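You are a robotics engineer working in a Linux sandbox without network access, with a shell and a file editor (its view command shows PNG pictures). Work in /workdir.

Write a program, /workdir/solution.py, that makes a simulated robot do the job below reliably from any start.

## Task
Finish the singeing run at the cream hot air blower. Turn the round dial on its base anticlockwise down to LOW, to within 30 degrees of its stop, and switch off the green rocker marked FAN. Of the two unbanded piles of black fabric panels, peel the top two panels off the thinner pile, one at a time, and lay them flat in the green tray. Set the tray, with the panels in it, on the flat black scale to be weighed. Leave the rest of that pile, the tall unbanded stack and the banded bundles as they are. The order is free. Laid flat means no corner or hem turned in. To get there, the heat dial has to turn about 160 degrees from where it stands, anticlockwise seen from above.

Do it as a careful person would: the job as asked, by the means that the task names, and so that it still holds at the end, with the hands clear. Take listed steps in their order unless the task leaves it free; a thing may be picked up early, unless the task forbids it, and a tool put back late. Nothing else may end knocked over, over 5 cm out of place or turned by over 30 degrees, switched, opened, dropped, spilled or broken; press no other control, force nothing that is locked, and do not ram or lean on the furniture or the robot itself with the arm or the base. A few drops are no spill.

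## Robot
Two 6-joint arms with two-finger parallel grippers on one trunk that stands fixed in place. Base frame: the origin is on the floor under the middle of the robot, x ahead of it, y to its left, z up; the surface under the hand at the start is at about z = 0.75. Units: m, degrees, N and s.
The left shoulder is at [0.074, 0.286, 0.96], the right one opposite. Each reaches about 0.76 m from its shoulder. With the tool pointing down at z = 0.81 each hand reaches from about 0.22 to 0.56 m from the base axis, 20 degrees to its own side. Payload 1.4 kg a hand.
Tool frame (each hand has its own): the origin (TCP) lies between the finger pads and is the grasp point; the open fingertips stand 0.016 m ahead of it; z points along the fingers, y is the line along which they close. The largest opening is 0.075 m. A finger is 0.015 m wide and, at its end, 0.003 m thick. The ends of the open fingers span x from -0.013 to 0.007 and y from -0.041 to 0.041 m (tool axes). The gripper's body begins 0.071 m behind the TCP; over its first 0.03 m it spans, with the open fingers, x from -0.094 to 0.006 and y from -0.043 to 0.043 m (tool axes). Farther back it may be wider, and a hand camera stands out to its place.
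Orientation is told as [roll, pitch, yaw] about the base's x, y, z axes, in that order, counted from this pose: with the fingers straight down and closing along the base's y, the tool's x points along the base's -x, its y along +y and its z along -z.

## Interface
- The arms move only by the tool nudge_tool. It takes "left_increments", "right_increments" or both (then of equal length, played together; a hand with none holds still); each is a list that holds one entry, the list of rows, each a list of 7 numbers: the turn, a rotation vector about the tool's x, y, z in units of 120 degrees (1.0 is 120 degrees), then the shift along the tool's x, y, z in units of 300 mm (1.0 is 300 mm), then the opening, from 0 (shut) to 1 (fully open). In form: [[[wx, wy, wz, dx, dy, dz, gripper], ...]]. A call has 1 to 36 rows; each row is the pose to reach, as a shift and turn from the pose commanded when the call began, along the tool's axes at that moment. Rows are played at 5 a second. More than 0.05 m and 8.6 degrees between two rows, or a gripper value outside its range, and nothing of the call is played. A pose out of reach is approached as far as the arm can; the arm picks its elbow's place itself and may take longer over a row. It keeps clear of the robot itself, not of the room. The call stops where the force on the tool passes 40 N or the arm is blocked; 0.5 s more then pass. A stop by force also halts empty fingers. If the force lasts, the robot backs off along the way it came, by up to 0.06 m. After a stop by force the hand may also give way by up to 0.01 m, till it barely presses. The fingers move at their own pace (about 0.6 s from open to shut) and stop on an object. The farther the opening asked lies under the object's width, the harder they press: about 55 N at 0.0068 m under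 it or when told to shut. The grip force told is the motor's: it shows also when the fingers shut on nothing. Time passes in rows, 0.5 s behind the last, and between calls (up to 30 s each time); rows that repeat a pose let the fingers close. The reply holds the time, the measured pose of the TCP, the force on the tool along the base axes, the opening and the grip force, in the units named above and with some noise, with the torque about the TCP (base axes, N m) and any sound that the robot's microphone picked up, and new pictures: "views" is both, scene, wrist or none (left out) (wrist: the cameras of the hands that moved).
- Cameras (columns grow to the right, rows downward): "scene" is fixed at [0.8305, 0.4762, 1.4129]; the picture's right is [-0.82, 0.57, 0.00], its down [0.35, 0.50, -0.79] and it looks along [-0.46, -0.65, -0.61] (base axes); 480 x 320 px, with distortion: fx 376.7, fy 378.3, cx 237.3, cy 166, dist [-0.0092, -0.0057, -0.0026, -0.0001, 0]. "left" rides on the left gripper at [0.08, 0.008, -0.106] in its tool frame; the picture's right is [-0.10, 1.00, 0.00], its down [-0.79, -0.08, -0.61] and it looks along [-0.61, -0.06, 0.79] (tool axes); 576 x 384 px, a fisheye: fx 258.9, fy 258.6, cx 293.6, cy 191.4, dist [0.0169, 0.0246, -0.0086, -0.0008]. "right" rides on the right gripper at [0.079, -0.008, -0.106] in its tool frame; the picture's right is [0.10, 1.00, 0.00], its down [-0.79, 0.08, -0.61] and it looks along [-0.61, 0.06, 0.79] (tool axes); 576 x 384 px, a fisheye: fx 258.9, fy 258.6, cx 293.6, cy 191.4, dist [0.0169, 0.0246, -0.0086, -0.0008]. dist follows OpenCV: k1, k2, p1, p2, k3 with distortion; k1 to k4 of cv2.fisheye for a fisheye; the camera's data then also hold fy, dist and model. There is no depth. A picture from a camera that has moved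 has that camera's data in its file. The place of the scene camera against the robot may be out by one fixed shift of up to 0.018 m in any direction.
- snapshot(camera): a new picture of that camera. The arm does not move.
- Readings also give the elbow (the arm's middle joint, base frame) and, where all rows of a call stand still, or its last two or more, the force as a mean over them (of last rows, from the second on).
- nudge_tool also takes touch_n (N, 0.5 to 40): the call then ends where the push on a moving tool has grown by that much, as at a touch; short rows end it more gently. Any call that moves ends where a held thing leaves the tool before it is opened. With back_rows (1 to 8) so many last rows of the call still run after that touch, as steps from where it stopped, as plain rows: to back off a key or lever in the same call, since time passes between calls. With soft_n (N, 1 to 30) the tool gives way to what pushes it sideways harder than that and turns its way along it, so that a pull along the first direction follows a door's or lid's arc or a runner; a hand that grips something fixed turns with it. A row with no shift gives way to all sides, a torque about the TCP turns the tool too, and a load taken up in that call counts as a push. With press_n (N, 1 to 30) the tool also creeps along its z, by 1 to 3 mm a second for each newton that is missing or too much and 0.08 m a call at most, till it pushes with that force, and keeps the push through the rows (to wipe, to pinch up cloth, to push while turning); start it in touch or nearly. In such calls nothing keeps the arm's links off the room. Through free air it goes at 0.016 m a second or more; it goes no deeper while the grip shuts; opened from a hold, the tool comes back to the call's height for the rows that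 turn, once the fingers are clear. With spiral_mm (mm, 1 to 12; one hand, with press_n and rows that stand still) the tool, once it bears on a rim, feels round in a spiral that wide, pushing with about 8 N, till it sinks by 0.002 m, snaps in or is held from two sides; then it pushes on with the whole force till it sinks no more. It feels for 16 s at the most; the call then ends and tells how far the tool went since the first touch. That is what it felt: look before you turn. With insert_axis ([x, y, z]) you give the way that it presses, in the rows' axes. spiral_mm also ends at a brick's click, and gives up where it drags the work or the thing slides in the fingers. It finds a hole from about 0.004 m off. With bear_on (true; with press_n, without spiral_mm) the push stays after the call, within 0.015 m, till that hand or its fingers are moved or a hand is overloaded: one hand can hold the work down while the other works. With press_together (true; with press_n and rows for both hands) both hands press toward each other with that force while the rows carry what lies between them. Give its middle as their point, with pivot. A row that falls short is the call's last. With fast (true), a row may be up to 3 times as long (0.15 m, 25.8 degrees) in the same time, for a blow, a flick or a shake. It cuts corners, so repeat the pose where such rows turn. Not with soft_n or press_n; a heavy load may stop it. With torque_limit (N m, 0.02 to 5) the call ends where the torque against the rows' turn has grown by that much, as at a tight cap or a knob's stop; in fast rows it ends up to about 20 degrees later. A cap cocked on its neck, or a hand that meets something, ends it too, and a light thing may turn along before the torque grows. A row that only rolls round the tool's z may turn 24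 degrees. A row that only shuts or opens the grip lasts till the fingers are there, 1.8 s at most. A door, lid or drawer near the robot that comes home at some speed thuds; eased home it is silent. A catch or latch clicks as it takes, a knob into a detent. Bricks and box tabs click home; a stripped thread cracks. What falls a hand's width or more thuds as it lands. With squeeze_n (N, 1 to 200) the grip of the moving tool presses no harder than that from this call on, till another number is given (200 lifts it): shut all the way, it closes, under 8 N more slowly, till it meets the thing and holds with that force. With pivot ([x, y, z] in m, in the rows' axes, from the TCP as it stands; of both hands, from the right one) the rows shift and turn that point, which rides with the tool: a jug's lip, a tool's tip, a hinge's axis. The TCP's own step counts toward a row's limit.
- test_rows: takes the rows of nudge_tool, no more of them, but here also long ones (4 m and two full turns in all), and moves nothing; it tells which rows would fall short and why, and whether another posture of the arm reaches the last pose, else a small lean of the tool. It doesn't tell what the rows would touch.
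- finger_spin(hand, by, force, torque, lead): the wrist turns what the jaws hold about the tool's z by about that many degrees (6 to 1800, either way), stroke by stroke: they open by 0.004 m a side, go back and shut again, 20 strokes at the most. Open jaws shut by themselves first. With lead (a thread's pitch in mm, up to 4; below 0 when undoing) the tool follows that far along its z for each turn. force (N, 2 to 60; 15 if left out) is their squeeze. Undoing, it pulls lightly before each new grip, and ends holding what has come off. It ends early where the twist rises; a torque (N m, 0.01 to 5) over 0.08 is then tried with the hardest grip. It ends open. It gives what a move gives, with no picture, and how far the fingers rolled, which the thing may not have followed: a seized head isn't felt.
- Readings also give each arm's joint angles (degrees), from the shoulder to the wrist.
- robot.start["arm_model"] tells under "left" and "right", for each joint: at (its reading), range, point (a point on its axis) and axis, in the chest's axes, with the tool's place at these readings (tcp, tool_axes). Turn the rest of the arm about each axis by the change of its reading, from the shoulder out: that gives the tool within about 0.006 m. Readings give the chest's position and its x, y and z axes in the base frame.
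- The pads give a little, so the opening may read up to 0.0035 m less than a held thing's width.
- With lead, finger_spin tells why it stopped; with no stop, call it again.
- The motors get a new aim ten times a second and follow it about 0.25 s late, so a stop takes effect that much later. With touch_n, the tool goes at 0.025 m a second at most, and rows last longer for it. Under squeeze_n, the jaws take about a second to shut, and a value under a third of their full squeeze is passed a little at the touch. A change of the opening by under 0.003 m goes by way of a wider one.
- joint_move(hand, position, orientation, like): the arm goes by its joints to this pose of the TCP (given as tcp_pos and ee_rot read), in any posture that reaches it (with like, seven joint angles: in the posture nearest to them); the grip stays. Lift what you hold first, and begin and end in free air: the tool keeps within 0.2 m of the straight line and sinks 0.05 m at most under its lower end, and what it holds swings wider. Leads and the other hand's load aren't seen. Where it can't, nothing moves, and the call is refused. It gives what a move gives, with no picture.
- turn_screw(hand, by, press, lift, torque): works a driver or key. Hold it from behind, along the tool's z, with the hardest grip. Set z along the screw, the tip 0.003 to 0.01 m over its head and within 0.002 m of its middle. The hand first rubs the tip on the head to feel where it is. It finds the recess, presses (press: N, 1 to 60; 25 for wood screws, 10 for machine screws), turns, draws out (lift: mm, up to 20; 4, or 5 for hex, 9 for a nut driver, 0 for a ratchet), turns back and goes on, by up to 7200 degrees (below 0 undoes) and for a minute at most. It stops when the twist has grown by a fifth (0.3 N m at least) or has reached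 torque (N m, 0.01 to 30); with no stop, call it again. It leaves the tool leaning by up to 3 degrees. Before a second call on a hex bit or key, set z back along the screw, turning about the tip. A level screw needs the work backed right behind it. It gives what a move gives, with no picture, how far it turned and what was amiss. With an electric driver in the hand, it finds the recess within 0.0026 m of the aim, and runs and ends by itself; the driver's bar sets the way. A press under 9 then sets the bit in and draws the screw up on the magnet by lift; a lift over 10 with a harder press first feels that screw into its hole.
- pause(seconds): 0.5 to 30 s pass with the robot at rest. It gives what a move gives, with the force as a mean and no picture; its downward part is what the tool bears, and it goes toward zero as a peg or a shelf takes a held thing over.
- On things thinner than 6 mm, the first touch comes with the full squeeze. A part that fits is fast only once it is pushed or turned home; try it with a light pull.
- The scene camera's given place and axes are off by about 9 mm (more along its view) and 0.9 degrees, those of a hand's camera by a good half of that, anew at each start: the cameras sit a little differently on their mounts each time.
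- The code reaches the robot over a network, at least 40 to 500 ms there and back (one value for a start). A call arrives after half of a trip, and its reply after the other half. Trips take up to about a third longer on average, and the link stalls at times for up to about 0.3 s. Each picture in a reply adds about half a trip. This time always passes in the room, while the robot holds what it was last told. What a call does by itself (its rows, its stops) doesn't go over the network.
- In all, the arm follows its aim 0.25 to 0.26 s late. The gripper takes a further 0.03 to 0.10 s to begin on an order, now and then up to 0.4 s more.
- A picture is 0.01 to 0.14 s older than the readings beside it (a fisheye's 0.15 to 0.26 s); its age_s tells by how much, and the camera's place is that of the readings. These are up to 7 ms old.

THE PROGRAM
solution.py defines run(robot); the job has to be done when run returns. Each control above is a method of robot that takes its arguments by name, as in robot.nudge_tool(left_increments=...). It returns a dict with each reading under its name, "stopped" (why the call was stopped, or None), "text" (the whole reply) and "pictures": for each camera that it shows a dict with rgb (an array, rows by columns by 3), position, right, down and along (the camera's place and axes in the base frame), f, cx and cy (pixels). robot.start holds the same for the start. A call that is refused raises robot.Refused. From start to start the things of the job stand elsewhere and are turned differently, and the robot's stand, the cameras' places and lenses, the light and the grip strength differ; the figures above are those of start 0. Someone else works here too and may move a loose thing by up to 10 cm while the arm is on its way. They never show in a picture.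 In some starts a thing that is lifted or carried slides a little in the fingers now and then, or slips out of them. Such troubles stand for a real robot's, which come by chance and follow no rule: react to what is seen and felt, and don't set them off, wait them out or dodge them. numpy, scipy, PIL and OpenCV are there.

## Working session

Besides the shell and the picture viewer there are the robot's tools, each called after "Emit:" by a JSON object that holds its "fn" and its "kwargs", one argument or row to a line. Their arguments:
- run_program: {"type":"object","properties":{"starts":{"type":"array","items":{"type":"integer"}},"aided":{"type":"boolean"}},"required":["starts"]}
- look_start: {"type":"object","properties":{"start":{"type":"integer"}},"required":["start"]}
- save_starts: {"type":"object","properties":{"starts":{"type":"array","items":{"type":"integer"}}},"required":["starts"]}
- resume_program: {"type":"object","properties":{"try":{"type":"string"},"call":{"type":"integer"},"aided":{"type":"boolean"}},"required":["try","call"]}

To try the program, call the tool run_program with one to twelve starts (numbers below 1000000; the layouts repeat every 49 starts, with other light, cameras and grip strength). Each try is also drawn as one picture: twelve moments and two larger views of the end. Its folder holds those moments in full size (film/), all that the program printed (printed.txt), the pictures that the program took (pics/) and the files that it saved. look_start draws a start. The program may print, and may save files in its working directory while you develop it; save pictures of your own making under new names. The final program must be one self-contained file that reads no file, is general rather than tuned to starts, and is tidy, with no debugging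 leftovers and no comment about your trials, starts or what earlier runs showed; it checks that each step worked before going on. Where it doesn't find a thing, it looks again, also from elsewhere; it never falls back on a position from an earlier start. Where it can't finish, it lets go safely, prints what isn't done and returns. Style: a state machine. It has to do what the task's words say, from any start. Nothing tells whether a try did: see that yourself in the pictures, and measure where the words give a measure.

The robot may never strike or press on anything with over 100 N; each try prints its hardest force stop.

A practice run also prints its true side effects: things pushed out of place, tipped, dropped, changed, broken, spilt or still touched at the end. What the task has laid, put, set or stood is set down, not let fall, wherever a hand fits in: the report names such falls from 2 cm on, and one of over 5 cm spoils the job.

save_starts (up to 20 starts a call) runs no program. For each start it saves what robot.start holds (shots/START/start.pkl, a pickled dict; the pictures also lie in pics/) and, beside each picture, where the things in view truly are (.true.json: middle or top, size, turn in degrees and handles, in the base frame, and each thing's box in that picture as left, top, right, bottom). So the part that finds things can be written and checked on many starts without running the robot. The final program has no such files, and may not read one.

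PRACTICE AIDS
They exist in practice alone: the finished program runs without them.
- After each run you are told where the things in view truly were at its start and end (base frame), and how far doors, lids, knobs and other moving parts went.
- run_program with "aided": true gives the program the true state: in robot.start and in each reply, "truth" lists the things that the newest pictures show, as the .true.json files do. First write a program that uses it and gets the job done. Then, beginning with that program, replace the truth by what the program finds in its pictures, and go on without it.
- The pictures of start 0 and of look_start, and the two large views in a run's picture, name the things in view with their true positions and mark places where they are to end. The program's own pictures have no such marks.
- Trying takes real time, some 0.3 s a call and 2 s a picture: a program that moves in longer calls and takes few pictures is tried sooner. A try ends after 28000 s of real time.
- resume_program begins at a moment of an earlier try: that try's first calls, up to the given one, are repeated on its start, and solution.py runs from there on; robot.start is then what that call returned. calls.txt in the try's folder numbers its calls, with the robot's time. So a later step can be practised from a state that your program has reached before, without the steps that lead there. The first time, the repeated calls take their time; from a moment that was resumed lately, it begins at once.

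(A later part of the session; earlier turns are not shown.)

Emit:
{"fn": "run_program", "kwargs": {
  "starts": [1026,1027,1028,1029,1030,1031,1032,1033,1034,1035,1036,1037]
}}

```text
start 1026: the program ran to its end; ended at 406 s after 246 calls; force stops 0; side effects: none; picture: runs/041_start1026/film.png
truly, at the start (base frame, m): heat dial middle [0.568, -0.19, 0.797], turned to 60.0 degrees (shut -110.0, open 110.0); black quarter panel middle [0.599, 0.102, 0.767], its own corners [[0.519, 0.155, 0.767], [0.507, 0.072, 0.767], [0.678, 0.051, 0.767], [0.659, 0.116, 0.767]], 100% lying open; done tray top [0.346, -0.126, 0.754], turned -68.0 degrees; black quarter panel middle [0.602, 0.101, 0.765], its own corners [[0.518, 0.146, 0.765], [0.514, 0.062, 0.765], [0.687, 0.058, 0.765], [0.661, 0.121, 0.765]], 100% lying open; green tray middle [0.346, -0.126, 0.785], turned -68.0 degrees; kitchen scale pan top [0.388, 0.25, 0.768], turned -90.0 degrees; fan switch middle [0.662, -0.166, 0.788], turned to 12.0 degrees (shut -12.0, open 12.0); kitchen scale tare button middle [0.284, 0.195, 0.769], slid to -0.0 (shut 0.0, open 0.002); kitchen scale middle [0.37, 0.25, 0.759], turned -90.0 degrees; bag of panels middle [0.406, -0.729, 0.785]; rubber band middle [0.512, -0.657, 0.751]; black quarter panel middle [0.6, 0.1, 0.762], its own corners [[0.517, 0.148, 0.762], [0.51, 0.064, 0.762], [0.683, 0.054, 0.762], [0.659, 0.118, 0.762]], 100% lying open; black quarter panel middle [0.601, 0.1, 0.764], its own corners [[0.519, 0.148, 0.763], [0.511, 0.065, 0.763], [0.684, 0.053, 0.764], [0.661, 0.117, 0.764]], 100% lying open; black quarter panel middle [0.6, 0.1, 0.758], its own corners [[0.518, 0.149, 0.758], [0.51, 0.065, 0.758], [0.683, 0.053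, 0.758], [0.66, 0.118, 0.758]], 100% lying open; black quarter panel middle [0.602, 0.1, 0.755], its own corners [[0.52, 0.149, 0.754], [0.512, 0.066, 0.755], [0.684, 0.053, 0.754], [0.662, 0.117, 0.755]], 100% lying open; black quarter panel middle [0.6, 0.1, 0.751], its own corners [[0.519, 0.15, 0.751], [0.509, 0.067, 0.751], [0.682, 0.051, 0.751], [0.66, 0.115, 0.751]], 100% lying open
truly, at the end (base frame, m): heat dial middle [0.568, -0.19, 0.797], turned to -100.8 degrees (shut -110.0, open 110.0); black quarter panel middle [0.407, 0.244, 0.774], its own corners [[0.442, 0.331, 0.773], [0.358, 0.327, 0.773], [0.373, 0.156, 0.773], [0.433, 0.189, 0.773]], 100% lying open; done tray top [0.396, 0.246, 0.772], turned -90.0 degrees; black quarter panel middle [0.409, 0.242, 0.776], its own corners [[0.431, 0.331, 0.777], [0.35, 0.318, 0.775], [0.39, 0.151, 0.775], [0.444, 0.192, 0.775]], 100% lying open; green tray middle [0.396, 0.246, 0.803], turned -90.0 degrees; kitchen scale pan top [0.388, 0.25, 0.768], turned -90.0 degrees; fan switch middle [0.661, -0.166, 0.788], turned to -12.0 degrees (shut -12.0, open 12.0); kitchen scale middle [0.37, 0.25, 0.759], turned -90.0 degrees; kitchen scale tare button middle [0.284, 0.195, 0.769], slid to -0.0 (shut 0.0, open 0.002); white rubber band middle [0.555, 0.373, 0.786]; banded black panel middle [0.599, 0.367, 0.821], its own corners [[0.513, 0.406, 0.821], [0.52, 0.322, 0.824], [0.686, 0.331, 0.821], [0.656, 0.392, 0.821]], 100% lying open; banded black panel middle [0.6, 0.365, 0.819], its own corners [[0.513, 0.405, 0.819], [0.514, 0.321, 0.819], [0.687, 0.327, 0.819], [0.657, 0.388, 0.819]], 100% lying open; banded black panel middle [0.6, 0.365, 0.817], its own corners [[0.513, 0.404, 0.817], [0.514,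 0.32, 0.817], [0.687, 0.327, 0.817], [0.657, 0.388, 0.817]], 100% lying open; banded black panel middle [0.6, 0.364, 0.816], its own corners [[0.513, 0.404, 0.815], [0.514, 0.32, 0.815], [0.687, 0.326, 0.815], [0.657, 0.387, 0.815]], 100% lying open; banded black panel middle [0.6, 0.364, 0.814], its own corners [[0.513, 0.405, 0.813], [0.513, 0.321, 0.813], [0.686, 0.326, 0.814], [0.657, 0.388, 0.814]], 100% lying open; banded black panel middle [0.6, 0.365, 0.81], its own corners [[0.512, 0.404, 0.81], [0.514, 0.32, 0.81], [0.687, 0.327, 0.81], [0.657, 0.389, 0.81]], 100% lying open
truly, parts that move: heat dial turns from -110 (shut) to 110 (open) degrees: 60 at the start, -100.8 to 60 on the way, -100.8 at the end; fan switch turns from -12 (shut) to 12 (open) degrees: 12 at the start, -12 to 12 on the way, -12 at the end; kitchen scale tare button slides from 0 (shut) to 2 (open) mm: -0 at the start, -0 to -0 on the way, -0 at the end; blower head turns from -12 (shut) to 20 (open) degrees: 0.1 at the start, 0.1 to 0.1 on the way, 0.1 at the end; heater switch turns from -12 (shut) to 12 (open) degrees: -12 at the start, -12 to -12 on the way, -12 at the end

start 1027: the program ran to its end; ended at 369 s after 244 calls; force stops 0; side effects: none; picture: runs/041_start1027/film.png
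truly, at the start (base frame, m): heat dial middle [0.568, -0.19, 0.797], turned to 60.0 degrees (shut -110.0, open 110.0); black quarter panel middle [0.599, 0.102, 0.767], its own corners [[0.519, 0.155, 0.767], [0.507, 0.072, 0.767], [0.678, 0.051, 0.767], [0.659, 0.116, 0.767]], 100% lying open; done tray top [0.338, 0.02, 0.754], turned 91.0 degrees; black quarter panel middle [0.602, 0.101, 0.765], its own corners [[0.518, 0.146, 0.765], [0.514, 0.062, 0.765], [0.687, 0.058, 0.765], [0.661, 0.121, 0.765]], 100% lying open; green tray middle [0.338, 0.02, 0.785], turned 91.0 degrees; kitchen scale pan top [0.388, 0.25, 0.768], turned -90.0 degrees; fan switch middle [0.663, -0.166, 0.788], turned to 12.0 degrees (shut -12.0, open 12.0); kitchen scale tare button middle [0.284, 0.195, 0.769], slid to -0.0 (shut 0.0, open 0.002); kitchen scale middle [0.37, 0.25, 0.759], turned -90.0 degrees; bag of panels middle [0.406, -0.729, 0.785]; banded black bundle middle [0.599, 0.247, 0.788], turned -90.0 degrees; black quarter panel middle [0.6, 0.1, 0.762], its own corners [[0.517, 0.148, 0.762], [0.51, 0.064, 0.762], [0.683, 0.054, 0.762], [0.659, 0.118, 0.762]], 100% lying open; black quarter panel middle [0.6, 0.1, 0.758], its own corners [[0.518, 0.149, 0.758], [0.51, 0.065, 0.758], [0.683, 0.054, 0.758], [0.66, 0.118, 0.758]], 100% lying open; black quarter panel middle [0.602, 0.101, 0.756], its own corners [[0.521, 0.151, 0.756], [0.511, 0.068, 0.756], [0.684, 0.052, 0.756], [0.662, 0.117, 0.756]], 100% lying open; black quarter panel middle [0.602, 0.1, 0.755], its own corners [[0.52, 0.149, 0.754], [0.512, 0.066, 0.755], [0.684, 0.053, 0.754], [0.662, 0.117, 0.755]], 100% lying open; black quarter panel middle [0.6, 0.1, 0.751], its own corners [[0.519, 0.15, 0.751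], [0.509, 0.067, 0.751], [0.682, 0.051, 0.751], [0.66, 0.115, 0.751]], 100% lying open
truly, at the end (base frame, m): heat dial middle [0.568, -0.19, 0.797], turned to -106.0 degrees (shut -110.0, open 110.0); black quarter panel middle [0.397, 0.247, 0.774], its own corners [[0.44, 0.331, 0.773], [0.357, 0.335, 0.773], [0.354, 0.163, 0.773], [0.417, 0.189, 0.773]], 100% lying open; done tray top [0.396, 0.249, 0.772], turned 90.0 degrees; black quarter panel middle [0.401, 0.252, 0.776], its own corners [[0.43, 0.34, 0.776], [0.347, 0.331, 0.773], [0.375, 0.162, 0.775], [0.432, 0.199, 0.775]], 100% lying open; green tray middle [0.396, 0.249, 0.803], turned 90.0 degrees; kitchen scale pan top [0.388, 0.25, 0.768], turned -90.0 degrees; fan switch middle [0.661, -0.166, 0.788], turned to -12.0 degrees (shut -12.0, open 12.0); kitchen scale middle [0.37, 0.25, 0.759], turned -90.0 degrees; kitchen scale tare button middle [0.284, 0.195, 0.769], slid to -0.0 (shut 0.0, open 0.002); white rubber band middle [0.555, 0.373, 0.786]; banded black panel middle [0.599, 0.368, 0.821], its own corners [[0.513, 0.406, 0.821], [0.52, 0.322, 0.824], [0.686, 0.331, 0.821], [0.655, 0.392, 0.821]], 100% lying open; banded black panel middle [0.6, 0.365, 0.819], its own corners [[0.513, 0.405, 0.819], [0.514, 0.321, 0.819], [0.687, 0.327, 0.819], [0.657, 0.388, 0.819]], 100% lying open; banded black panel middle [0.6, 0.365, 0.817], its own corners [[0.512, 0.404, 0.817], [0.514, 0.32, 0.817], [0.687, 0.327, 0.817], [0.657, 0.389, 0.817]], 100% lying open; bag of panels middle [0.406, -0.729, 0.785]; banded black bundle middle [0.599, 0.487, 0.782], turned -92.0 degrees; plastic template middle [0.365, 0.708, 0.751], turned -90.0 degrees
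truly, parts that move: heat dial turns from -110 (shut) to 110 (open) degrees: 60 at the start, -106 to 60 on the way, -106 at the end; fan switch turns from -12 (shut) to 12 (open) degrees: 12 at the start, -12 to 12 on the way, -12 at the end; kitchen scale tare button slides from 0 (shut) to 2 (open) mm: -0 at the start, -0 to -0 on the way, -0 at the end; blower head turns from -12 (shut) to 20 (open) degrees: 0.1 at the start, 0.1 to 0.1 on the way, 0.1 at the end; heater switch turns from -12 (shut) to 12 (open) degrees: -12 at the start, -12 to -12 on the way, -12 at the end

start 1028: the program ran to its end; ended at 381 s after 223 calls; force stops 0; side effects: none; picture: runs/041_start1028/film.png
truly, at the start (base frame, m): heat dial middle [0.568, -0.24, 0.797], turned to 60.0 degrees (shut -110.0, open 110.0); black quarter panel middle [0.599, 0.052, 0.767], its own corners [[0.519, 0.105, 0.767], [0.507, 0.022, 0.767], [0.678, 0.001, 0.767], [0.659, 0.066, 0.767]], 100% lying open; done tray top [0.348, -0.106, 0.754], turned 79.0 degrees; black quarter panel middle [0.602, 0.051, 0.765], its own corners [[0.518, 0.096, 0.765], [0.514, 0.012, 0.765], [0.687, 0.008, 0.765], [0.661, 0.071, 0.765]], 100% lying open; green tray middle [0.348, -0.106, 0.785], turned 79.0 degrees; kitchen scale pan top [0.388, 0.2, 0.768], turned -90.0 degrees; fan switch middle [0.662, -0.216, 0.788], turned to 12.0 degrees (shut -12.0, open 12.0); kitchen scale tare button middle [0.284, 0.145, 0.769], slid to -0.0 (shut 0.0, open 0.002); kitchen scale middle [0.37, 0.2, 0.759], turned -90.0 degrees; bag of panels middle [0.406, -0.779, 0.785]; black quarter panel middle [0.6, 0.05, 0.762], its own corners [[0.517, 0.098, 0.762], [0.51, 0.014, 0.762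], [0.683, 0.004, 0.762], [0.659, 0.068, 0.762]], 100% lying open; black quarter panel middle [0.6, 0.05, 0.758], its own corners [[0.518, 0.099, 0.758], [0.51, 0.015, 0.758], [0.683, 0.003, 0.758], [0.66, 0.068, 0.758]], 100% lying open; black quarter panel middle [0.602, 0.05, 0.755], its own corners [[0.52, 0.099, 0.754], [0.512, 0.016, 0.755], [0.684, 0.003, 0.754], [0.662, 0.067, 0.755]], 100% lying open; black quarter panel middle [0.6, 0.05, 0.751], its own corners [[0.519, 0.1, 0.751], [0.509, 0.017, 0.751], [0.682, 0.001, 0.751], [0.66, 0.065, 0.751]], 100% lying open; black quarter panel middle [0.603, 0.053, 0.753], its own corners [[0.52, 0.1, 0.753], [0.514, 0.016, 0.753], [0.687, 0.008, 0.753], [0.663, 0.071, 0.753]], 100% lying open; banded black bundle middle [0.6, 0.197, 0.788], turned -90.0 degrees
truly, at the end (base frame, m): heat dial middle [0.568, -0.24, 0.797], turned to -104.8 degrees (shut -110.0, open 110.0); black quarter panel middle [0.375, 0.201, 0.773], its own corners [[0.427, 0.279, 0.774], [0.345, 0.292, 0.773], [0.325, 0.121, 0.773], [0.39, 0.14, 0.773]], 100% lying open; done tray top [0.396, 0.195, 0.772], turned 90.0 degrees; black quarter panel middle [0.391, 0.196, 0.775], its own corners [[0.423, 0.285, 0.776], [0.339, 0.277, 0.774], [0.36, 0.107, 0.774], [0.419, 0.141, 0.774]], 100% lying open; green tray middle [0.396, 0.195, 0.803], turned 90.0 degrees; kitchen scale pan top [0.388, 0.2, 0.768], turned -90.0 degrees; fan switch middle [0.661, -0.216, 0.788], turned to -12.0 degrees (shut -12.0, open 12.0); kitchen scale middle [0.37, 0.2, 0.759], turned -90.0 degrees; plastic template middle [0.365, 0.658, 0.751], turned -90.0 degrees; white rubber band middle [0.555, 0.323, 0.786]; banded black panel middle [0.599, 0.317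, 0.821], its own corners [[0.513, 0.356, 0.821], [0.52, 0.272, 0.824], [0.686, 0.281, 0.821], [0.656, 0.342, 0.821]], 100% lying open; banded black panel middle [0.6, 0.315, 0.819], its own corners [[0.513, 0.355, 0.819], [0.514, 0.271, 0.819], [0.687, 0.277, 0.819], [0.657, 0.338, 0.819]], 100% lying open; banded black panel middle [0.6, 0.315, 0.817], its own corners [[0.512, 0.354, 0.817], [0.514, 0.27, 0.817], [0.687, 0.277, 0.817], [0.657, 0.338, 0.817]], 100% lying open; banded black panel middle [0.6, 0.314, 0.816], its own corners [[0.513, 0.354, 0.815], [0.514, 0.27, 0.815], [0.687, 0.276, 0.815], [0.657, 0.337, 0.815]], 100% lying open; kitchen scale tare button middle [0.284, 0.145, 0.769], slid to -0.0 (shut 0.0, open 0.002); banded black bundle middle [0.599, 0.437, 0.782], turned -92.0 degrees
truly, parts that move: heat dial turns from -110 (shut) to 110 (open) degrees: 60 at the start, -104.8 to 60 on the way, -104.8 at the end; fan switch turns from -12 (shut) to 12 (open) degrees: 12 at the start, -12 to 12 on the way, -12 at the end; kitchen scale tare button slides from 0 (shut) to 2 (open) mm: -0 at the start, -0 to -0 on the way, -0 at the end; blower head turns from -12 (shut) to 20 (open) degrees: 0.1 at the start, 0.1 to 0.1 on the way, 0.1 at the end; heater switch turns from -12 (shut) to 12 (open) degrees: -12 at the start, -12 to -12 on the way, -12 at the end

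start 1029: the program ran to its end; ended at 477 s after 256 calls; force stops 0; side effects: none; picture: runs/041_start1029/film.png
truly, at the start (base frame, m): heat dial middle [0.618, -0.29, 0.797], turned to 60.0 degrees (shut -110.0, open 110.0); black quarter panel middle [0.649, 0.002, 0.767], its own corners [[0.569, 0.055, 0.767], [0.557, -0.028, 0.767], [0.728, -0.049, 0.767], [0.709, 0.016, 0.767]], 100% lying open; done tray top [0.4, -0.248, 0.754], turned -4.0 degrees; black quarter panel middle [0.652, 0.001, 0.765], its own corners [[0.568, 0.046, 0.765], [0.564, -0.038, 0.765], [0.737, -0.042, 0.765], [0.711, 0.021, 0.765]], 100% lying open; green tray middle [0.4, -0.248, 0.785], turned -4.0 degrees; kitchen scale pan top [0.438, 0.15, 0.768], turned -90.0 degrees; fan switch middle [0.712, -0.266, 0.788], turned to 12.0 degrees (shut -12.0, open 12.0); kitchen scale tare button middle [0.334, 0.095, 0.769], slid to -0.0 (shut 0.0, open 0.002); kitchen scale middle [0.42, 0.15, 0.759], turned -90.0 degrees; hot air blower middle [0.683, -0.368, 0.91], turned -90.0 degrees; banded black bundle middle [0.65, 0.147, 0.788], turned -90.0 degrees
truly, at the end (base frame, m): heat dial middle [0.618, -0.29, 0.797], turned to -105.7 degrees (shut -110.0, open 110.0); black quarter panel middle [0.442, 0.156, 0.773], its own corners [[0.409, 0.067, 0.773], [0.492, 0.075, 0.773], [0.474, 0.245, 0.773], [0.415, 0.212, 0.773]], 100% lying open; done tray top [0.45, 0.154, 0.772], turned 90.0 degrees; black quarter panel middle [0.451, 0.159, 0.775], its own corners [[0.432, 0.066, 0.775], [0.513, 0.086, 0.773], [0.469, 0.251, 0.775], [0.416, 0.209, 0.775]], 100% lying open; green tray middle [0.45, 0.154, 0.803], turned 90.0 degrees; kitchen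 scale pan top [0.438, 0.15, 0.768], turned -90.0 degrees; fan switch middle [0.711, -0.266, 0.788], turned to -12.0 degrees (shut -12.0, open 12.0); plastic template middle [0.415, 0.608, 0.751], turned -90.0 degrees; kitchen scale middle [0.42, 0.15, 0.759], turned -90.0 degrees
truly, parts that move: heat dial turns from -110 (shut) to 110 (open) degrees: 60 at the start, -105.7 to 60 on the way, -105.7 at the end; fan switch turns from -12 (shut) to 12 (open) degrees: 12 at the start, -12 to 12 on the way, -12 at the end; kitchen scale tare button slides from 0 (shut) to 2 (open) mm: -0 at the start, -0 to -0 on the way, -0 at the end; blower head turns from -12 (shut) to 20 (open) degrees: 0.1 at the start, 0.1 to 0.1 on the way, 0.1 at the end; heater switch turns from -12 (shut) to 12 (open) degrees: -12 at the start, -12 to -12 on the way, -12 at the end

start 1030: the program ran to its end; ended at 393 s after 231 calls; force stops 0; side effects: none; picture: runs/041_start1030/film.png
truly, at the start (base frame, m): heat dial middle [0.618, -0.24, 0.797], turned to 60.0 degrees (shut -110.0, open 110.0); black quarter panel middle [0.649, 0.052, 0.767], its own corners [[0.569, 0.105, 0.767], [0.557, 0.022, 0.767], [0.728, 0.001, 0.767], [0.709, 0.066, 0.767]], 100% lying open; done tray top [0.395, -0.081, 0.754], turned 62.0 degrees; black quarter panel middle [0.652, 0.051, 0.765], its own corners [[0.568, 0.096, 0.765], [0.564, 0.012, 0.765], [0.737, 0.008, 0.765], [0.711, 0.071, 0.765]], 100% lying open; green tray middle [0.395, -0.081, 0.785], turned 62.0 degrees; kitchen scale pan top [0.438, 0.2, 0.768], turned -90.0 degrees; fan switch middle [0.712, -0.216, 0.788], turned to 12.0 degrees (shut -12.0, open 12.0); kitchen scale tare button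 middle [0.334, 0.145, 0.769], slid to -0.0 (shut 0.0, open 0.002); kitchen scale middle [0.42, 0.2, 0.759], turned -90.0 degrees; bag of panels middle [0.456, -0.779, 0.785]; empty plastic bag middle [0.265, -0.7, 0.636], its own corners [[0.243, -0.638, 0.563], [0.244, -0.764, 0.563], [0.289, -0.766, 0.563], [0.294, -0.633, 0.564]], 24% lying open
truly, at the end (base frame, m): heat dial middle [0.618, -0.24, 0.797], turned to -101.0 degrees (shut -110.0, open 110.0); black quarter panel middle [0.452, 0.193, 0.773], its own corners [[0.48, 0.28, 0.773], [0.397, 0.273, 0.773], [0.426, 0.102, 0.773], [0.483, 0.139, 0.773]], 100% lying open; done tray top [0.447, 0.197, 0.772], turned 90.0 degrees; black quarter panel middle [0.433, 0.209, 0.777], its own corners [[0.406, 0.119, 0.774], [0.489, 0.132, 0.775], [0.456, 0.301, 0.778], [0.401, 0.261, 0.774]], 100% lying open; green tray middle [0.447, 0.197, 0.803], turned 90.0 degrees; kitchen scale pan top [0.438, 0.2, 0.768], turned -90.0 degrees; fan switch middle [0.711, -0.216, 0.788], turned to -12.0 degrees (shut -12.0, open 12.0); kitchen scale middle [0.42, 0.2, 0.759], turned -90.0 degrees; kitchen scale tare button middle [0.334, 0.145, 0.769], slid to -0.0 (shut 0.0, open 0.002); plastic template middle [0.415, 0.658, 0.751], turned -90.0 degrees; white rubber band middle [0.605, 0.323, 0.786]
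truly, parts that move: heat dial turns from -110 (shut) to 110 (open) degrees: 60 at the start, -101 to 60 on the way, -101 at the end; fan switch turns from -12 (shut) to 12 (open) degrees: 12 at the start, -12 to 12 on the way, -12 at the end; kitchen scale tare button slides from 0 (shut) to 2 (open) mm: -0 at the start, -0 to -0 on the way, -0 at the end; blower head turns from -12 (shut) to 20 (open) degrees: 0.1 at the start, 0.1 to 0.1 on the way, 0.1 at the end; heater switch turns from -12 (shut) to 12 (open) degrees: -12 at the start, -12 to -12 on the way, -12 at the end

start 1031: the program ran to its end; ended at 410 s after 236 calls; force stops 0; side effects: none; picture: runs/041_start1031/film.png
truly, at the start (base frame, m): heat dial middle [0.568, -0.29, 0.797], turned to 60.0 degrees (shut -110.0, open 110.0); black quarter panel middle [0.599, 0.002, 0.767], its own corners [[0.519, 0.055, 0.767], [0.507, -0.028, 0.767], [0.678, -0.049, 0.767], [0.659, 0.016, 0.767]], 100% lying open; done tray top [0.335, -0.123, 0.754], turned -85.0 degrees; black quarter panel middle [0.602, 0.001, 0.765], its own corners [[0.518, 0.046, 0.765], [0.514, -0.038, 0.765], [0.687, -0.042, 0.765], [0.661, 0.021, 0.765]], 100% lying open; green tray middle [0.335, -0.123, 0.785], turned -85.0 degrees; kitchen scale pan top [0.388, 0.15, 0.768], turned -90.0 degrees; fan switch middle [0.662, -0.266, 0.788], turned to 12.0 degrees (shut -12.0, open 12.0); kitchen scale tare button middle [0.284, 0.095, 0.769], slid to -0.0 (shut 0.0, open 0.002); kitchen scale middle [0.37, 0.15, 0.759], turned -90.0 degrees; banded black bundle middle [0.6, 0.147, 0.788], turned -90.0 degrees; black quarter panel middle [0.6, 0.0, 0.762], its own corners [[0.517, 0.048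, 0.762], [0.51, -0.036, 0.762], [0.683, -0.046, 0.762], [0.659, 0.018, 0.762]], 100% lying open; black quarter panel middle [0.601, 0.0, 0.764], its own corners [[0.519, 0.048, 0.763], [0.511, -0.035, 0.763], [0.684, -0.047, 0.764], [0.661, 0.017, 0.764]], 100% lying open; black quarter panel middle [0.6, 0.0, 0.758], its own corners [[0.518, 0.049, 0.758], [0.51, -0.035, 0.758], [0.683, -0.047, 0.758], [0.66, 0.018, 0.758]], 100% lying open; black quarter panel middle [0.602, 0.0, 0.755], its own corners [[0.52, 0.049, 0.754], [0.512, -0.034, 0.755], [0.684, -0.047, 0.754], [0.662, 0.017, 0.755]], 100% lying open; black quarter panel middle [0.6, 0.0, 0.751], its own corners [[0.519, 0.05, 0.751], [0.509, -0.033, 0.751], [0.682, -0.049, 0.751], [0.66, 0.015, 0.751]], 100% lying open; banded black panel middle [0.6, 0.265, 0.819], its own corners [[0.513, 0.305, 0.819], [0.514, 0.221, 0.819], [0.687, 0.227, 0.819], [0.657, 0.288, 0.819]], 100% lying open
truly, at the end (base frame, m): heat dial middle [0.568, -0.29, 0.797], turned to -107.3 degrees (shut -110.0, open 110.0); black quarter panel middle [0.396, 0.153, 0.774], its own corners [[0.429, 0.241, 0.774], [0.346, 0.235, 0.773], [0.364, 0.064, 0.773], [0.423, 0.097, 0.773]], 100% lying open; done tray top [0.396, 0.145, 0.772], turned -90.0 degrees; black quarter panel middle [0.403, 0.148, 0.776], its own corners [[0.425, 0.239, 0.779], [0.345, 0.22, 0.774], [0.38, 0.057, 0.775], [0.436, 0.096, 0.774]], 100% lying open; green tray middle [0.396, 0.145, 0.803], turned -90.0 degrees; kitchen scale pan top [0.388, 0.15, 0.768], turned -90.0 degrees; fan switch middle [0.661, -0.266, 0.788], turned to -12.0 degrees (shut -12.0, open 12.0); plastic template middle [0.365, 0.608, 0.751], turned -90.0 degrees; hot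 air blower middle [0.633, -0.368, 0.91], turned -90.0 degrees; banded black bundle middle [0.599, 0.387, 0.782], turned -92.0 degrees; kitchen scale middle [0.37, 0.15, 0.759], turned -90.0 degrees; banded black panel middle [0.599, 0.267, 0.821], its own corners [[0.513, 0.306, 0.821], [0.52, 0.222, 0.824], [0.686, 0.231, 0.821], [0.656, 0.292, 0.821]], 100% lying open; taped steel rod middle [0.537, 0.582, 0.758], turned -85.0 degrees; banded black panel middle [0.6, 0.265, 0.819], its own corners [[0.513, 0.305, 0.819], [0.514, 0.221, 0.819], [0.687, 0.227, 0.819], [0.657, 0.288, 0.819]], 100% lying open; banded black panel middle [0.6, 0.265, 0.817], its own corners [[0.512, 0.304, 0.817], [0.514, 0.22, 0.817], [0.687, 0.227, 0.817], [0.657, 0.288, 0.817]], 100% lying open; banded black panel middle [0.6, 0.264, 0.816], its own corners [[0.513, 0.304, 0.815], [0.514, 0.22, 0.815], [0.687, 0.226, 0.815], [0.657, 0.287, 0.815]], 100% lying open
truly, parts that move: heat dial turns from -110 (shut) to 110 (open) degrees: 60 at the start, -107.3 to 60 on the way, -107.3 at the end; fan switch turns from -12 (shut) to 12 (open) degrees: 12 at the start, -12 to 12 on the way, -12 at the end; kitchen scale tare button slides from 0 (shut) to 2 (open) mm: -0 at the start, -0 to -0 on the way, -0 at the end; blower head turns from -12 (shut) to 20 (open) degrees: 0.1 at the start, 0.1 to 0.1 on the way, 0.1 at the end; heater switch turns from -12 (shut) to 12 (open) degrees: -12 at the start, -12 to -12 on the way, -12 at the end

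start 1032: the program ran to its end; ended at 400 s after 224 calls; force stops 0; side effects: none; picture: runs/041_start1032/film.png
truly, at the start (base frame, m): heat dial middle [0.568, -0.29, 0.797], turned to 60.0 degrees (shut -110.0, open 110.0); black quarter panel middle [0.599, 0.002, 0.767], its own corners [[0.519, 0.055, 0.767], [0.507, -0.028, 0.767], [0.678, -0.049, 0.767], [0.659, 0.016, 0.767]], 100% lying open; done tray top [0.365, -0.191, 0.754], turned -97.0 degrees; black quarter panel middle [0.602, 0.001, 0.765], its own corners [[0.518, 0.046, 0.765], [0.514, -0.038, 0.765], [0.687, -0.042, 0.765], [0.661, 0.021, 0.765]], 100% lying open; green tray middle [0.365, -0.191, 0.785], turned -97.0 degrees; kitchen scale pan top [0.388, 0.15, 0.768], turned -90.0 degrees; fan switch middle [0.662, -0.266, 0.788], turned to 12.0 degrees (shut -12.0, open 12.0); kitchen scale tare button middle [0.284, 0.095, 0.769], slid to -0.0 (shut 0.0, open 0.002); kitchen scale middle [0.37, 0.15, 0.759], turned -90.0 degrees; banded black bundle middle [0.6, 0.147, 0.788], turned -90.0 degrees; hot air blower middle [0.633, -0.368, 0.91], turned -90.0 degrees; black quarter panel middle [0.6, 0.0, 0.762], its own corners [[0.517, 0.048, 0.762], [0.51, -0.036, 0.762], [0.683, -0.046, 0.762], [0.659, 0.018, 0.762]], 100% lying open; black quarter panel middle [0.6, 0.0, 0.758], its own corners [[0.518, 0.049, 0.758], [0.51, -0.035, 0.758], [0.683, -0.047, 0.758], [0.66, 0.018, 0.758]], 100% lying open; black collar panel middle [0.645, -0.133, 0.814], its own corners [[0.562, -0.076, 0.813], [0.551, -0.169, 0.813], [0.698, -0.19, 0.814], [0.709, -0.095, 0.814]], 100% lying open; white rubber band middle [0.555, 0.273, 0.786]; black collar panel middle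 [0.645, -0.132, 0.81], its own corners [[0.559, -0.082, 0.81], [0.554, -0.175, 0.81], [0.702, -0.186, 0.81], [0.707, -0.091, 0.81]], 100% lying open
truly, at the end (base frame, m): heat dial middle [0.568, -0.29, 0.797], turned to -98.7 degrees (shut -110.0, open 110.0); black quarter panel middle [0.401, 0.144, 0.773], its own corners [[0.428, 0.235, 0.773], [0.345, 0.222, 0.773], [0.375, 0.053, 0.773], [0.432, 0.09, 0.773]], 100% lying open; done tray top [0.398, 0.144, 0.772], turned -91.0 degrees; black quarter panel middle [0.408, 0.14, 0.776], its own corners [[0.443, 0.227, 0.776], [0.36, 0.22, 0.775], [0.374, 0.054, 0.775], [0.434, 0.085, 0.775]], 100% lying open; green tray middle [0.398, 0.144, 0.803], turned -91.0 degrees; kitchen scale pan top [0.388, 0.15, 0.768], turned -90.0 degrees; fan switch middle [0.661, -0.266, 0.788], turned to -12.0 degrees (shut -12.0, open 12.0); plastic template middle [0.365, 0.608, 0.751], turned -90.0 degrees; banded black bundle middle [0.599, 0.387, 0.782], turned -92.0 degrees; hot air blower middle [0.633, -0.368, 0.91], turned -90.0 degrees; taped steel rod middle [0.537, 0.582, 0.758], turned -85.0 degrees; banded black panel middle [0.599, 0.267, 0.821], its own corners [[0.513, 0.306, 0.821], [0.52, 0.222, 0.824], [0.686, 0.231, 0.821], [0.656, 0.292, 0.821]], 100% lying open; kitchen scale middle [0.37, 0.15, 0.759], turned -90.0 degrees; banded black panel middle [0.6, 0.265, 0.819], its own corners [[0.513, 0.305, 0.819], [0.514, 0.221, 0.819], [0.687, 0.227, 0.819], [0.657, 0.288, 0.819]], 100% lying open; banded black panel middle [0.6, 0.265, 0.817], its own corners [[0.512, 0.304, 0.817], [0.514, 0.22, 0.817], [0.687, 0.227, 0.817], [0.657, 0.288, 0.817]], 100% lying open; banded black panel middle [0.6, 0.264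, 0.814], its own corners [[0.513, 0.305, 0.813], [0.513, 0.221, 0.813], [0.686, 0.226, 0.814], [0.657, 0.288, 0.814]], 100% lying open
truly, parts that move: heat dial turns from -110 (shut) to 110 (open) degrees: 60 at the start, -98.7 to 60 on the way, -98.7 at the end; fan switch turns from -12 (shut) to 12 (open) degrees: 12 at the start, -12 to 12 on the way, -12 at the end; kitchen scale tare button slides from 0 (shut) to 2 (open) mm: -0 at the start, -0 to -0 on the way, -0 at the end; blower head turns from -12 (shut) to 20 (open) degrees: 0.1 at the start, 0.1 to 1 on the way, 1 at the end; heater switch turns from -12 (shut) to 12 (open) degrees: -12 at the start, -12 to -12 on the way, -12 at the end

start 1033: the program ran to its end; ended at 413 s after 244 calls; force stops 0; side effects: none; picture: runs/041_start1033/film.png
truly, at the start (base frame, m): heat dial middle [0.568, -0.24, 0.797], turned to 60.0 degrees (shut -110.0, open 110.0); black quarter panel middle [0.599, 0.052, 0.767], its own corners [[0.519, 0.105, 0.767], [0.507, 0.022, 0.767], [0.678, 0.001, 0.767], [0.659, 0.066, 0.767]], 100% lying open; done tray top [0.354, -0.059, 0.754], turned -115.0 degrees; black quarter panel middle [0.602, 0.051, 0.765], its own corners [[0.518, 0.096, 0.765], [0.514, 0.012, 0.765], [0.687, 0.008, 0.765], [0.661, 0.071, 0.765]], 100% lying open; green tray middle [0.354, -0.059, 0.785], turned -115.0 degrees; kitchen scale pan top [0.388, 0.2, 0.768], turned -90.0 degrees; fan switch middle [0.662, -0.216, 0.788], turned to 12.0 degrees (shut -12.0, open 12.0); kitchen scale tare button middle [0.284, 0.145, 0.769], slid to -0.0 (shut 0.0, open 0.002); kitchen scale middle [0.37, 0.2, 0.759], turned -90.0 degrees; bag of panels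 middle [0.406, -0.779, 0.785]; black quarter panel middle [0.6, 0.05, 0.762], its own corners [[0.517, 0.098, 0.762], [0.51, 0.014, 0.762], [0.683, 0.004, 0.762], [0.659, 0.068, 0.762]], 100% lying open; black quarter panel middle [0.6, 0.05, 0.758], its own corners [[0.518, 0.099, 0.758], [0.51, 0.015, 0.758], [0.683, 0.003, 0.758], [0.66, 0.068, 0.758]], 100% lying open; black quarter panel middle [0.602, 0.05, 0.76], its own corners [[0.521, 0.101, 0.76], [0.511, 0.018, 0.76], [0.683, 0.001, 0.76], [0.662, 0.065, 0.76]], 100% lying open; black quarter panel middle [0.602, 0.051, 0.756], its own corners [[0.521, 0.101, 0.756], [0.511, 0.018, 0.756], [0.684, 0.002, 0.756], [0.662, 0.067, 0.756]], 100% lying open; black quarter panel middle [0.602, 0.05, 0.755], its own corners [[0.52, 0.099, 0.754], [0.512, 0.016, 0.755], [0.684, 0.003, 0.754], [0.662, 0.067, 0.755]], 100% lying open; banded black bundle middle [0.6, 0.197, 0.788], turned -90.0 degrees
truly, at the end (base frame, m): heat dial middle [0.568, -0.24, 0.797], turned to -105.1 degrees (shut -110.0, open 110.0); black quarter panel middle [0.395, 0.199, 0.774], its own corners [[0.412, 0.292, 0.774], [0.332, 0.271, 0.775], [0.378, 0.106, 0.773], [0.431, 0.149, 0.773]], 100% lying open; done tray top [0.392, 0.193, 0.772], turned -90.0 degrees; black quarter panel middle [0.399, 0.2, 0.776], its own corners [[0.417, 0.291, 0.776], [0.338, 0.273, 0.777], [0.382, 0.107, 0.775], [0.436, 0.15, 0.775]], 100% lying open; green tray middle [0.392, 0.193, 0.803], turned -90.0 degrees; kitchen scale pan top [0.388, 0.2, 0.768], turned -90.0 degrees; fan switch middle [0.661, -0.216, 0.788], turned to -12.0 degrees (shut -12.0, open 12.0); kitchen scale middle [0.37, 0.2, 0.759], turned -90.0 degrees; plastic template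 middle [0.365, 0.658, 0.751], turned -90.0 degrees; banded black panel middle [0.599, 0.317, 0.821], its own corners [[0.513, 0.356, 0.821], [0.52, 0.272, 0.824], [0.686, 0.281, 0.821], [0.656, 0.342, 0.821]], 100% lying open; banded black panel middle [0.6, 0.315, 0.819], its own corners [[0.513, 0.355, 0.819], [0.514, 0.271, 0.819], [0.687, 0.277, 0.819], [0.657, 0.338, 0.819]], 100% lying open; banded black panel middle [0.6, 0.315, 0.817], its own corners [[0.512, 0.354, 0.817], [0.514, 0.27, 0.817], [0.687, 0.277, 0.817], [0.657, 0.338, 0.817]], 100% lying open; banded black panel middle [0.6, 0.314, 0.816], its own corners [[0.513, 0.354, 0.815], [0.514, 0.27, 0.815], [0.687, 0.276, 0.815], [0.657, 0.337, 0.815]], 100% lying open; kitchen scale tare button middle [0.284, 0.145, 0.769], slid to -0.0 (shut 0.0, open 0.002); banded black bundle middle [0.599, 0.437, 0.782], turned -92.0 degrees; hot air blower middle [0.633, -0.318, 0.91], turned -90.0 degrees
truly, parts that move: heat dial turns from -110 (shut) to 110 (open) degrees: 60 at the start, -105.1 to 60 on the way, -105.1 at the end; fan switch turns from -12 (shut) to 12 (open) degrees: 12 at the start, -12 to 12 on the way, -12 at the end; kitchen scale tare button slides from 0 (shut) to 2 (open) mm: -0 at the start, -0 to -0 on the way, -0 at the end; blower head turns from -12 (shut) to 20 (open) degrees: 0.1 at the start, 0.1 to 1 on the way, 1 at the end; heater switch turns from -12 (shut) to 12 (open) degrees: -12 at the start, -12 to -12 on the way, -12 at the end

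start 1034: the program ran to its end; ended at 412 s after 238 calls; force stops 0; side effects: none; picture: runs/041_start1034/film.png
truly, at the start (base frame, m): heat dial middle [0.618, -0.24, 0.797], turned to 60.0 degrees (shut -110.0, open 110.0); black quarter panel middle [0.649, 0.052, 0.767], its own corners [[0.569, 0.105, 0.767], [0.557, 0.022, 0.767], [0.728, 0.001, 0.767], [0.709, 0.066, 0.767]], 100% lying open; done tray top [0.414, -0.033, 0.754], turned 89.0 degrees; black quarter panel middle [0.652, 0.051, 0.765], its own corners [[0.568, 0.096, 0.765], [0.564, 0.012, 0.765], [0.737, 0.008, 0.765], [0.711, 0.071, 0.765]], 100% lying open; green tray middle [0.414, -0.033, 0.785], turned 89.0 degrees; kitchen scale pan top [0.438, 0.2, 0.768], turned -90.0 degrees; fan switch middle [0.712, -0.216, 0.788], turned to 12.0 degrees (shut -12.0, open 12.0); kitchen scale tare button middle [0.334, 0.145, 0.769], slid to -0.0 (shut 0.0, open 0.002); kitchen scale middle [0.42, 0.2, 0.759], turned -90.0 degrees
truly, at the end (base frame, m): heat dial middle [0.618, -0.24, 0.797], turned to -101.8 degrees (shut -110.0, open 110.0); black quarter panel middle [0.446, 0.195, 0.773], its own corners [[0.48, 0.282, 0.773], [0.398, 0.278, 0.773], [0.413, 0.106, 0.773], [0.473, 0.139, 0.773]], 100% lying open; done tray top [0.444, 0.194, 0.772], turned 90.0 degrees; black quarter panel middle [0.446, 0.193, 0.776], its own corners [[0.479, 0.282, 0.78], [0.396, 0.274, 0.776], [0.413, 0.104, 0.775], [0.473, 0.137, 0.775]], 100% lying open; green tray middle [0.444, 0.194, 0.803], turned 90.0 degrees; kitchen scale pan top [0.438, 0.2, 0.768], turned -90.0 degrees; fan switch middle [0.711, -0.216, 0.788], turned to -12.0 degrees (shut -12.0, open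 12.0); kitchen scale middle [0.42, 0.2, 0.759], turned -90.0 degrees; plastic template middle [0.415, 0.658, 0.751], turned -90.0 degrees; kitchen scale tare button middle [0.334, 0.145, 0.769], slid to -0.0 (shut 0.0, open 0.002)
truly, parts that move: heat dial turns from -110 (shut) to 110 (open) degrees: 60 at the start, -101.8 to 60 on the way, -101.8 at the end; fan switch turns from -12 (shut) to 12 (open) degrees: 12 at the start, -12 to 12 on the way, -12 at the end; kitchen scale tare button slides from 0 (shut) to 2 (open) mm: -0 at the start, -0 to -0 on the way, -0 at the end; blower head turns from -12 (shut) to 20 (open) degrees: 0.1 at the start, 0.1 to 0.1 on the way, 0.1 at the end; heater switch turns from -12 (shut) to 12 (open) degrees: -12 at the start, -12 to -12 on the way, -12 at the end

start 1035: the program ran to its end; ended at 370 s after 232 calls; force stops 0; side effects: none; picture: runs/041_start1035/film.png
truly, at the start (base frame, m): heat dial middle [0.568, -0.14, 0.797], turned to 60.0 degrees (shut -110.0, open 110.0); black quarter panel middle [0.599, 0.152, 0.767], its own corners [[0.519, 0.205, 0.767], [0.507, 0.122, 0.767], [0.678, 0.101, 0.767], [0.659, 0.166, 0.767]], 100% lying open; done tray top [0.318, -0.033, 0.754], turned -92.0 degrees; black quarter panel middle [0.602, 0.151, 0.765], its own corners [[0.518, 0.196, 0.765], [0.514, 0.112, 0.765], [0.687, 0.108, 0.765], [0.661, 0.171, 0.765]], 100% lying open; green tray middle [0.318, -0.033, 0.785], turned -92.0 degrees; kitchen scale pan top [0.388, 0.3, 0.768], turned -90.0 degrees; fan switch middle [0.662, -0.116, 0.788], turned to 12.0 degrees (shut -12.0, open 12.0); kitchen scale tare button middle [0.284, 0.245, 0.769], slid to -0.0 (shut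 0.0, open 0.002); kitchen scale middle [0.37, 0.3, 0.759], turned -90.0 degrees; bag of panels middle [0.406, -0.679, 0.785]; rubber band middle [0.512, -0.607, 0.751]; black quarter panel middle [0.6, 0.15, 0.762], its own corners [[0.517, 0.198, 0.762], [0.51, 0.114, 0.762], [0.683, 0.104, 0.762], [0.659, 0.168, 0.762]], 100% lying open; black quarter panel middle [0.6, 0.15, 0.758], its own corners [[0.518, 0.199, 0.758], [0.51, 0.115, 0.758], [0.683, 0.103, 0.758], [0.66, 0.168, 0.758]], 100% lying open; black quarter panel middle [0.602, 0.15, 0.76], its own corners [[0.521, 0.201, 0.76], [0.511, 0.118, 0.76], [0.683, 0.101, 0.76], [0.662, 0.165, 0.76]], 100% lying open; black quarter panel middle [0.602, 0.151, 0.756], its own corners [[0.521, 0.201, 0.756], [0.511, 0.118, 0.756], [0.684, 0.102, 0.756], [0.662, 0.167, 0.756]], 100% lying open; black quarter panel middle [0.602, 0.15, 0.755], its own corners [[0.52, 0.199, 0.754], [0.512, 0.116, 0.755], [0.684, 0.103, 0.754], [0.662, 0.167, 0.755]], 100% lying open
truly, at the end (base frame, m): heat dial middle [0.568, -0.14, 0.797], turned to -96.4 degrees (shut -110.0, open 110.0); black quarter panel middle [0.391, 0.3, 0.773], its own corners [[0.431, 0.386, 0.773], [0.347, 0.386, 0.773], [0.351, 0.214, 0.773], [0.413, 0.243, 0.773]], 100% lying open; done tray top [0.396, 0.303, 0.772], turned -90.0 degrees; black quarter panel middle [0.407, 0.294, 0.776], its own corners [[0.431, 0.385, 0.776], [0.349, 0.366, 0.774], [0.383, 0.203, 0.774], [0.44, 0.242, 0.774]], 100% lying open; green tray middle [0.396, 0.303, 0.803], turned -90.0 degrees; kitchen scale pan top [0.388, 0.3, 0.768], turned -90.0 degrees; fan switch middle [0.661, -0.116, 0.788], turned to -12.0 degrees (shut -12.0, open 12.0); kitchen scale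 middle [0.37, 0.3, 0.759], turned -90.0 degrees; kitchen scale tare button middle [0.284, 0.245, 0.769], slid to -0.0 (shut 0.0, open 0.002); bag of panels middle [0.406, -0.679, 0.785]; banded black panel middle [0.599, 0.417, 0.821], its own corners [[0.513, 0.456, 0.821], [0.52, 0.372, 0.824], [0.686, 0.381, 0.821], [0.656, 0.442, 0.821]], 100% lying open; banded black panel middle [0.6, 0.415, 0.819], its own corners [[0.513, 0.455, 0.819], [0.514, 0.371, 0.819], [0.687, 0.377, 0.819], [0.657, 0.438, 0.819]], 100% lying open; banded black panel middle [0.6, 0.415, 0.817], its own corners [[0.513, 0.454, 0.817], [0.514, 0.37, 0.817], [0.687, 0.377, 0.817], [0.657, 0.438, 0.817]], 100% lying open; banded black panel middle [0.6, 0.414, 0.816], its own corners [[0.513, 0.454, 0.815], [0.514, 0.37, 0.815], [0.687, 0.376, 0.815], [0.657, 0.437, 0.815]], 100% lying open; rubber band middle [0.512, -0.607, 0.751]; banded black bundle middle [0.6, 0.537, 0.782], turned -92.0 degrees
truly, parts that move: heat dial turns from -110 (shut) to 110 (open) degrees: 60 at the start, -96.4 to 60 on the way, -96.4 at the end; fan switch turns from -12 (shut) to 12 (open) degrees: 12 at the start, -12 to 12 on the way, -12 at the end; kitchen scale tare button slides from 0 (shut) to 2 (open) mm: -0 at the start, -0 to -0 on the way, -0 at the end; blower head turns from -12 (shut) to 20 (open) degrees: 0.1 at the start, 0.1 to 0.1 on the way, 0.1 at the end; heater switch turns from -12 (shut) to 12 (open) degrees: -12 at the start, -12 to -12 on the way, -12 at the end

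start 1036: the program ran to its end; ended at 481 s after 250 calls; force stops 0; side effects: none; picture: runs/041_start1036/film.png
truly, at the start (base frame, m): heat dial middle [0.568, -0.24, 0.797], turned to 60.0 degrees (shut -110.0, open 110.0); black quarter panel middle [0.599, 0.052, 0.767], its own corners [[0.519, 0.105, 0.767], [0.507, 0.022, 0.767], [0.678, 0.001, 0.767], [0.659, 0.066, 0.767]], 100% lying open; done tray top [0.342, -0.192, 0.754], turned 86.0 degrees; black quarter panel middle [0.602, 0.051, 0.765], its own corners [[0.518, 0.096, 0.765], [0.514, 0.012, 0.765], [0.687, 0.008, 0.765], [0.661, 0.071, 0.765]], 100% lying open; green tray middle [0.342, -0.192, 0.785], turned 86.0 degrees; kitchen scale pan top [0.388, 0.2, 0.768], turned -90.0 degrees; fan switch middle [0.662, -0.216, 0.788], turned to 12.0 degrees (shut -12.0, open 12.0); kitchen scale middle [0.37, 0.2, 0.759], turned -90.0 degrees; kitchen scale tare button middle [0.284, 0.145, 0.769], slid to -0.0 (shut 0.0, open 0.002); white rubber band middle [0.555, 0.323, 0.786]; banded black panel middle [0.599, 0.317, 0.821], its own corners [[0.513, 0.356, 0.821], [0.52, 0.272, 0.824], [0.686, 0.281, 0.821], [0.656, 0.342, 0.821]], 100% lying open; banded black panel middle [0.6, 0.315, 0.819], its own corners [[0.513, 0.355, 0.819], [0.514, 0.271, 0.819], [0.687, 0.277, 0.819], [0.657, 0.338, 0.819]], 100% lying open; banded black panel middle [0.6, 0.315, 0.817], its own corners [[0.512, 0.354, 0.817], [0.514, 0.27, 0.817], [0.687, 0.277, 0.817], [0.657, 0.338, 0.817]], 100% lying open; banded black panel middle [0.6, 0.314, 0.816], its own corners [[0.513, 0.354, 0.815], [0.514, 0.27, 0.815], [0.687, 0.276, 0.815], [0.657, 0.337, 0.815]], 100% lying open;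 banded black panel middle [0.6, 0.314, 0.814], its own corners [[0.513, 0.355, 0.813], [0.513, 0.271, 0.813], [0.686, 0.276, 0.814], [0.657, 0.338, 0.814]], 100% lying open; banded black panel middle [0.6, 0.315, 0.812], its own corners [[0.513, 0.354, 0.812], [0.514, 0.27, 0.812], [0.687, 0.278, 0.812], [0.657, 0.339, 0.812]], 100% lying open
truly, at the end (base frame, m): heat dial middle [0.568, -0.24, 0.797], turned to -100.9 degrees (shut -110.0, open 110.0); black quarter panel middle [0.388, 0.197, 0.773], its own corners [[0.419, 0.287, 0.773], [0.335, 0.277, 0.773], [0.359, 0.107, 0.773], [0.417, 0.143, 0.773]], 100% lying open; done tray top [0.393, 0.194, 0.772], turned 90.0 degrees; black quarter panel middle [0.399, 0.196, 0.776], its own corners [[0.429, 0.284, 0.775], [0.346, 0.275, 0.775], [0.369, 0.107, 0.775], [0.428, 0.141, 0.775]], 100% lying open; green tray middle [0.393, 0.194, 0.803], turned 90.0 degrees; kitchen scale pan top [0.388, 0.2, 0.768], turned -90.0 degrees; fan switch middle [0.661, -0.216, 0.788], turned to -12.0 degrees (shut -12.0, open 12.0); kitchen scale middle [0.37, 0.2, 0.759], turned -90.0 degrees; plastic template middle [0.365, 0.658, 0.751], turned -90.0 degrees; banded black panel middle [0.599, 0.317, 0.821], its own corners [[0.513, 0.356, 0.821], [0.52, 0.272, 0.824], [0.686, 0.281, 0.821], [0.656, 0.342, 0.821]], 100% lying open; banded black panel middle [0.6, 0.315, 0.819], its own corners [[0.513, 0.355, 0.819], [0.514, 0.271, 0.819], [0.687, 0.277, 0.819], [0.657, 0.338, 0.819]], 100% lying open; banded black panel middle [0.6, 0.315, 0.817], its own corners [[0.512, 0.354, 0.817], [0.514, 0.27, 0.817], [0.687, 0.277, 0.817], [0.657, 0.338, 0.817]], 100% lying open; banded black panel middle [0.6, 0.314, 0.816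], its own corners [[0.513, 0.354, 0.815], [0.514, 0.27, 0.815], [0.687, 0.276, 0.815], [0.657, 0.337, 0.815]], 100% lying open; kitchen scale tare button middle [0.284, 0.145, 0.769], slid to -0.0 (shut 0.0, open 0.002); banded black bundle middle [0.599, 0.437, 0.782], turned -92.0 degrees; hot air blower middle [0.633, -0.318, 0.91], turned -90.0 degrees
truly, parts that move: heat dial turns from -110 (shut) to 110 (open) degrees: 60 at the start, -100.9 to 60 on the way, -100.9 at the end; fan switch turns from -12 (shut) to 12 (open) degrees: 12 at the start, -12 to 12 on the way, -12 at the end; kitchen scale tare button slides from 0 (shut) to 2 (open) mm: -0 at the start, -0 to -0 on the way, -0 at the end; blower head turns from -12 (shut) to 20 (open) degrees: 0.1 at the start, 0.1 to 0.9 on the way, 0.9 at the end; heater switch turns from -12 (shut) to 12 (open) degrees: -12 at the start, -12 to -12 on the way, -12 at the end

start 1037: the program ran to its end; ended at 482 s after 240 calls; force stops 0; side effects: none; picture: runs/041_start1037/film.png
truly, at the start (base frame, m): heat dial middle [0.568, -0.14, 0.797], turned to 60.0 degrees (shut -110.0, open 110.0); black quarter panel middle [0.599, 0.152, 0.767], its own corners [[0.519, 0.205, 0.767], [0.507, 0.122, 0.767], [0.678, 0.101, 0.767], [0.659, 0.166, 0.767]], 100% lying open; done tray top [0.363, 0.095, 0.754], turned -3.0 degrees; black quarter panel middle [0.602, 0.151, 0.765], its own corners [[0.518, 0.196, 0.765], [0.514, 0.112, 0.765], [0.687, 0.108, 0.765], [0.661, 0.171, 0.765]], 100% lying open; green tray middle [0.363, 0.095, 0.785], turned -3.0 degrees; kitchen scale pan top [0.388, 0.3, 0.768], turned -90.0 degrees; fan switch middle [0.662, -0.116, 0.788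], turned to 12.0 degrees (shut -12.0, open 12.0); kitchen scale tare button middle [0.284, 0.245, 0.769], slid to -0.0 (shut 0.0, open 0.002); kitchen scale middle [0.37, 0.3, 0.759], turned -90.0 degrees; bag of panels middle [0.406, -0.679, 0.785]; banded black bundle middle [0.6, 0.297, 0.788], turned -90.0 degrees; white rubber band middle [0.555, 0.423, 0.786]; black quarter panel middle [0.6, 0.15, 0.758], its own corners [[0.518, 0.199, 0.758], [0.51, 0.115, 0.758], [0.683, 0.103, 0.758], [0.66, 0.168, 0.758]], 100% lying open; black quarter panel middle [0.602, 0.15, 0.76], its own corners [[0.521, 0.201, 0.76], [0.511, 0.118, 0.76], [0.683, 0.101, 0.76], [0.662, 0.165, 0.76]], 100% lying open; banded black panel middle [0.599, 0.417, 0.821], its own corners [[0.513, 0.456, 0.821], [0.52, 0.372, 0.824], [0.686, 0.381, 0.821], [0.656, 0.442, 0.821]], 100% lying open; banded black panel middle [0.6, 0.415, 0.819], its own corners [[0.513, 0.455, 0.819], [0.514, 0.371, 0.819], [0.687, 0.377, 0.819], [0.657, 0.438, 0.819]], 100% lying open
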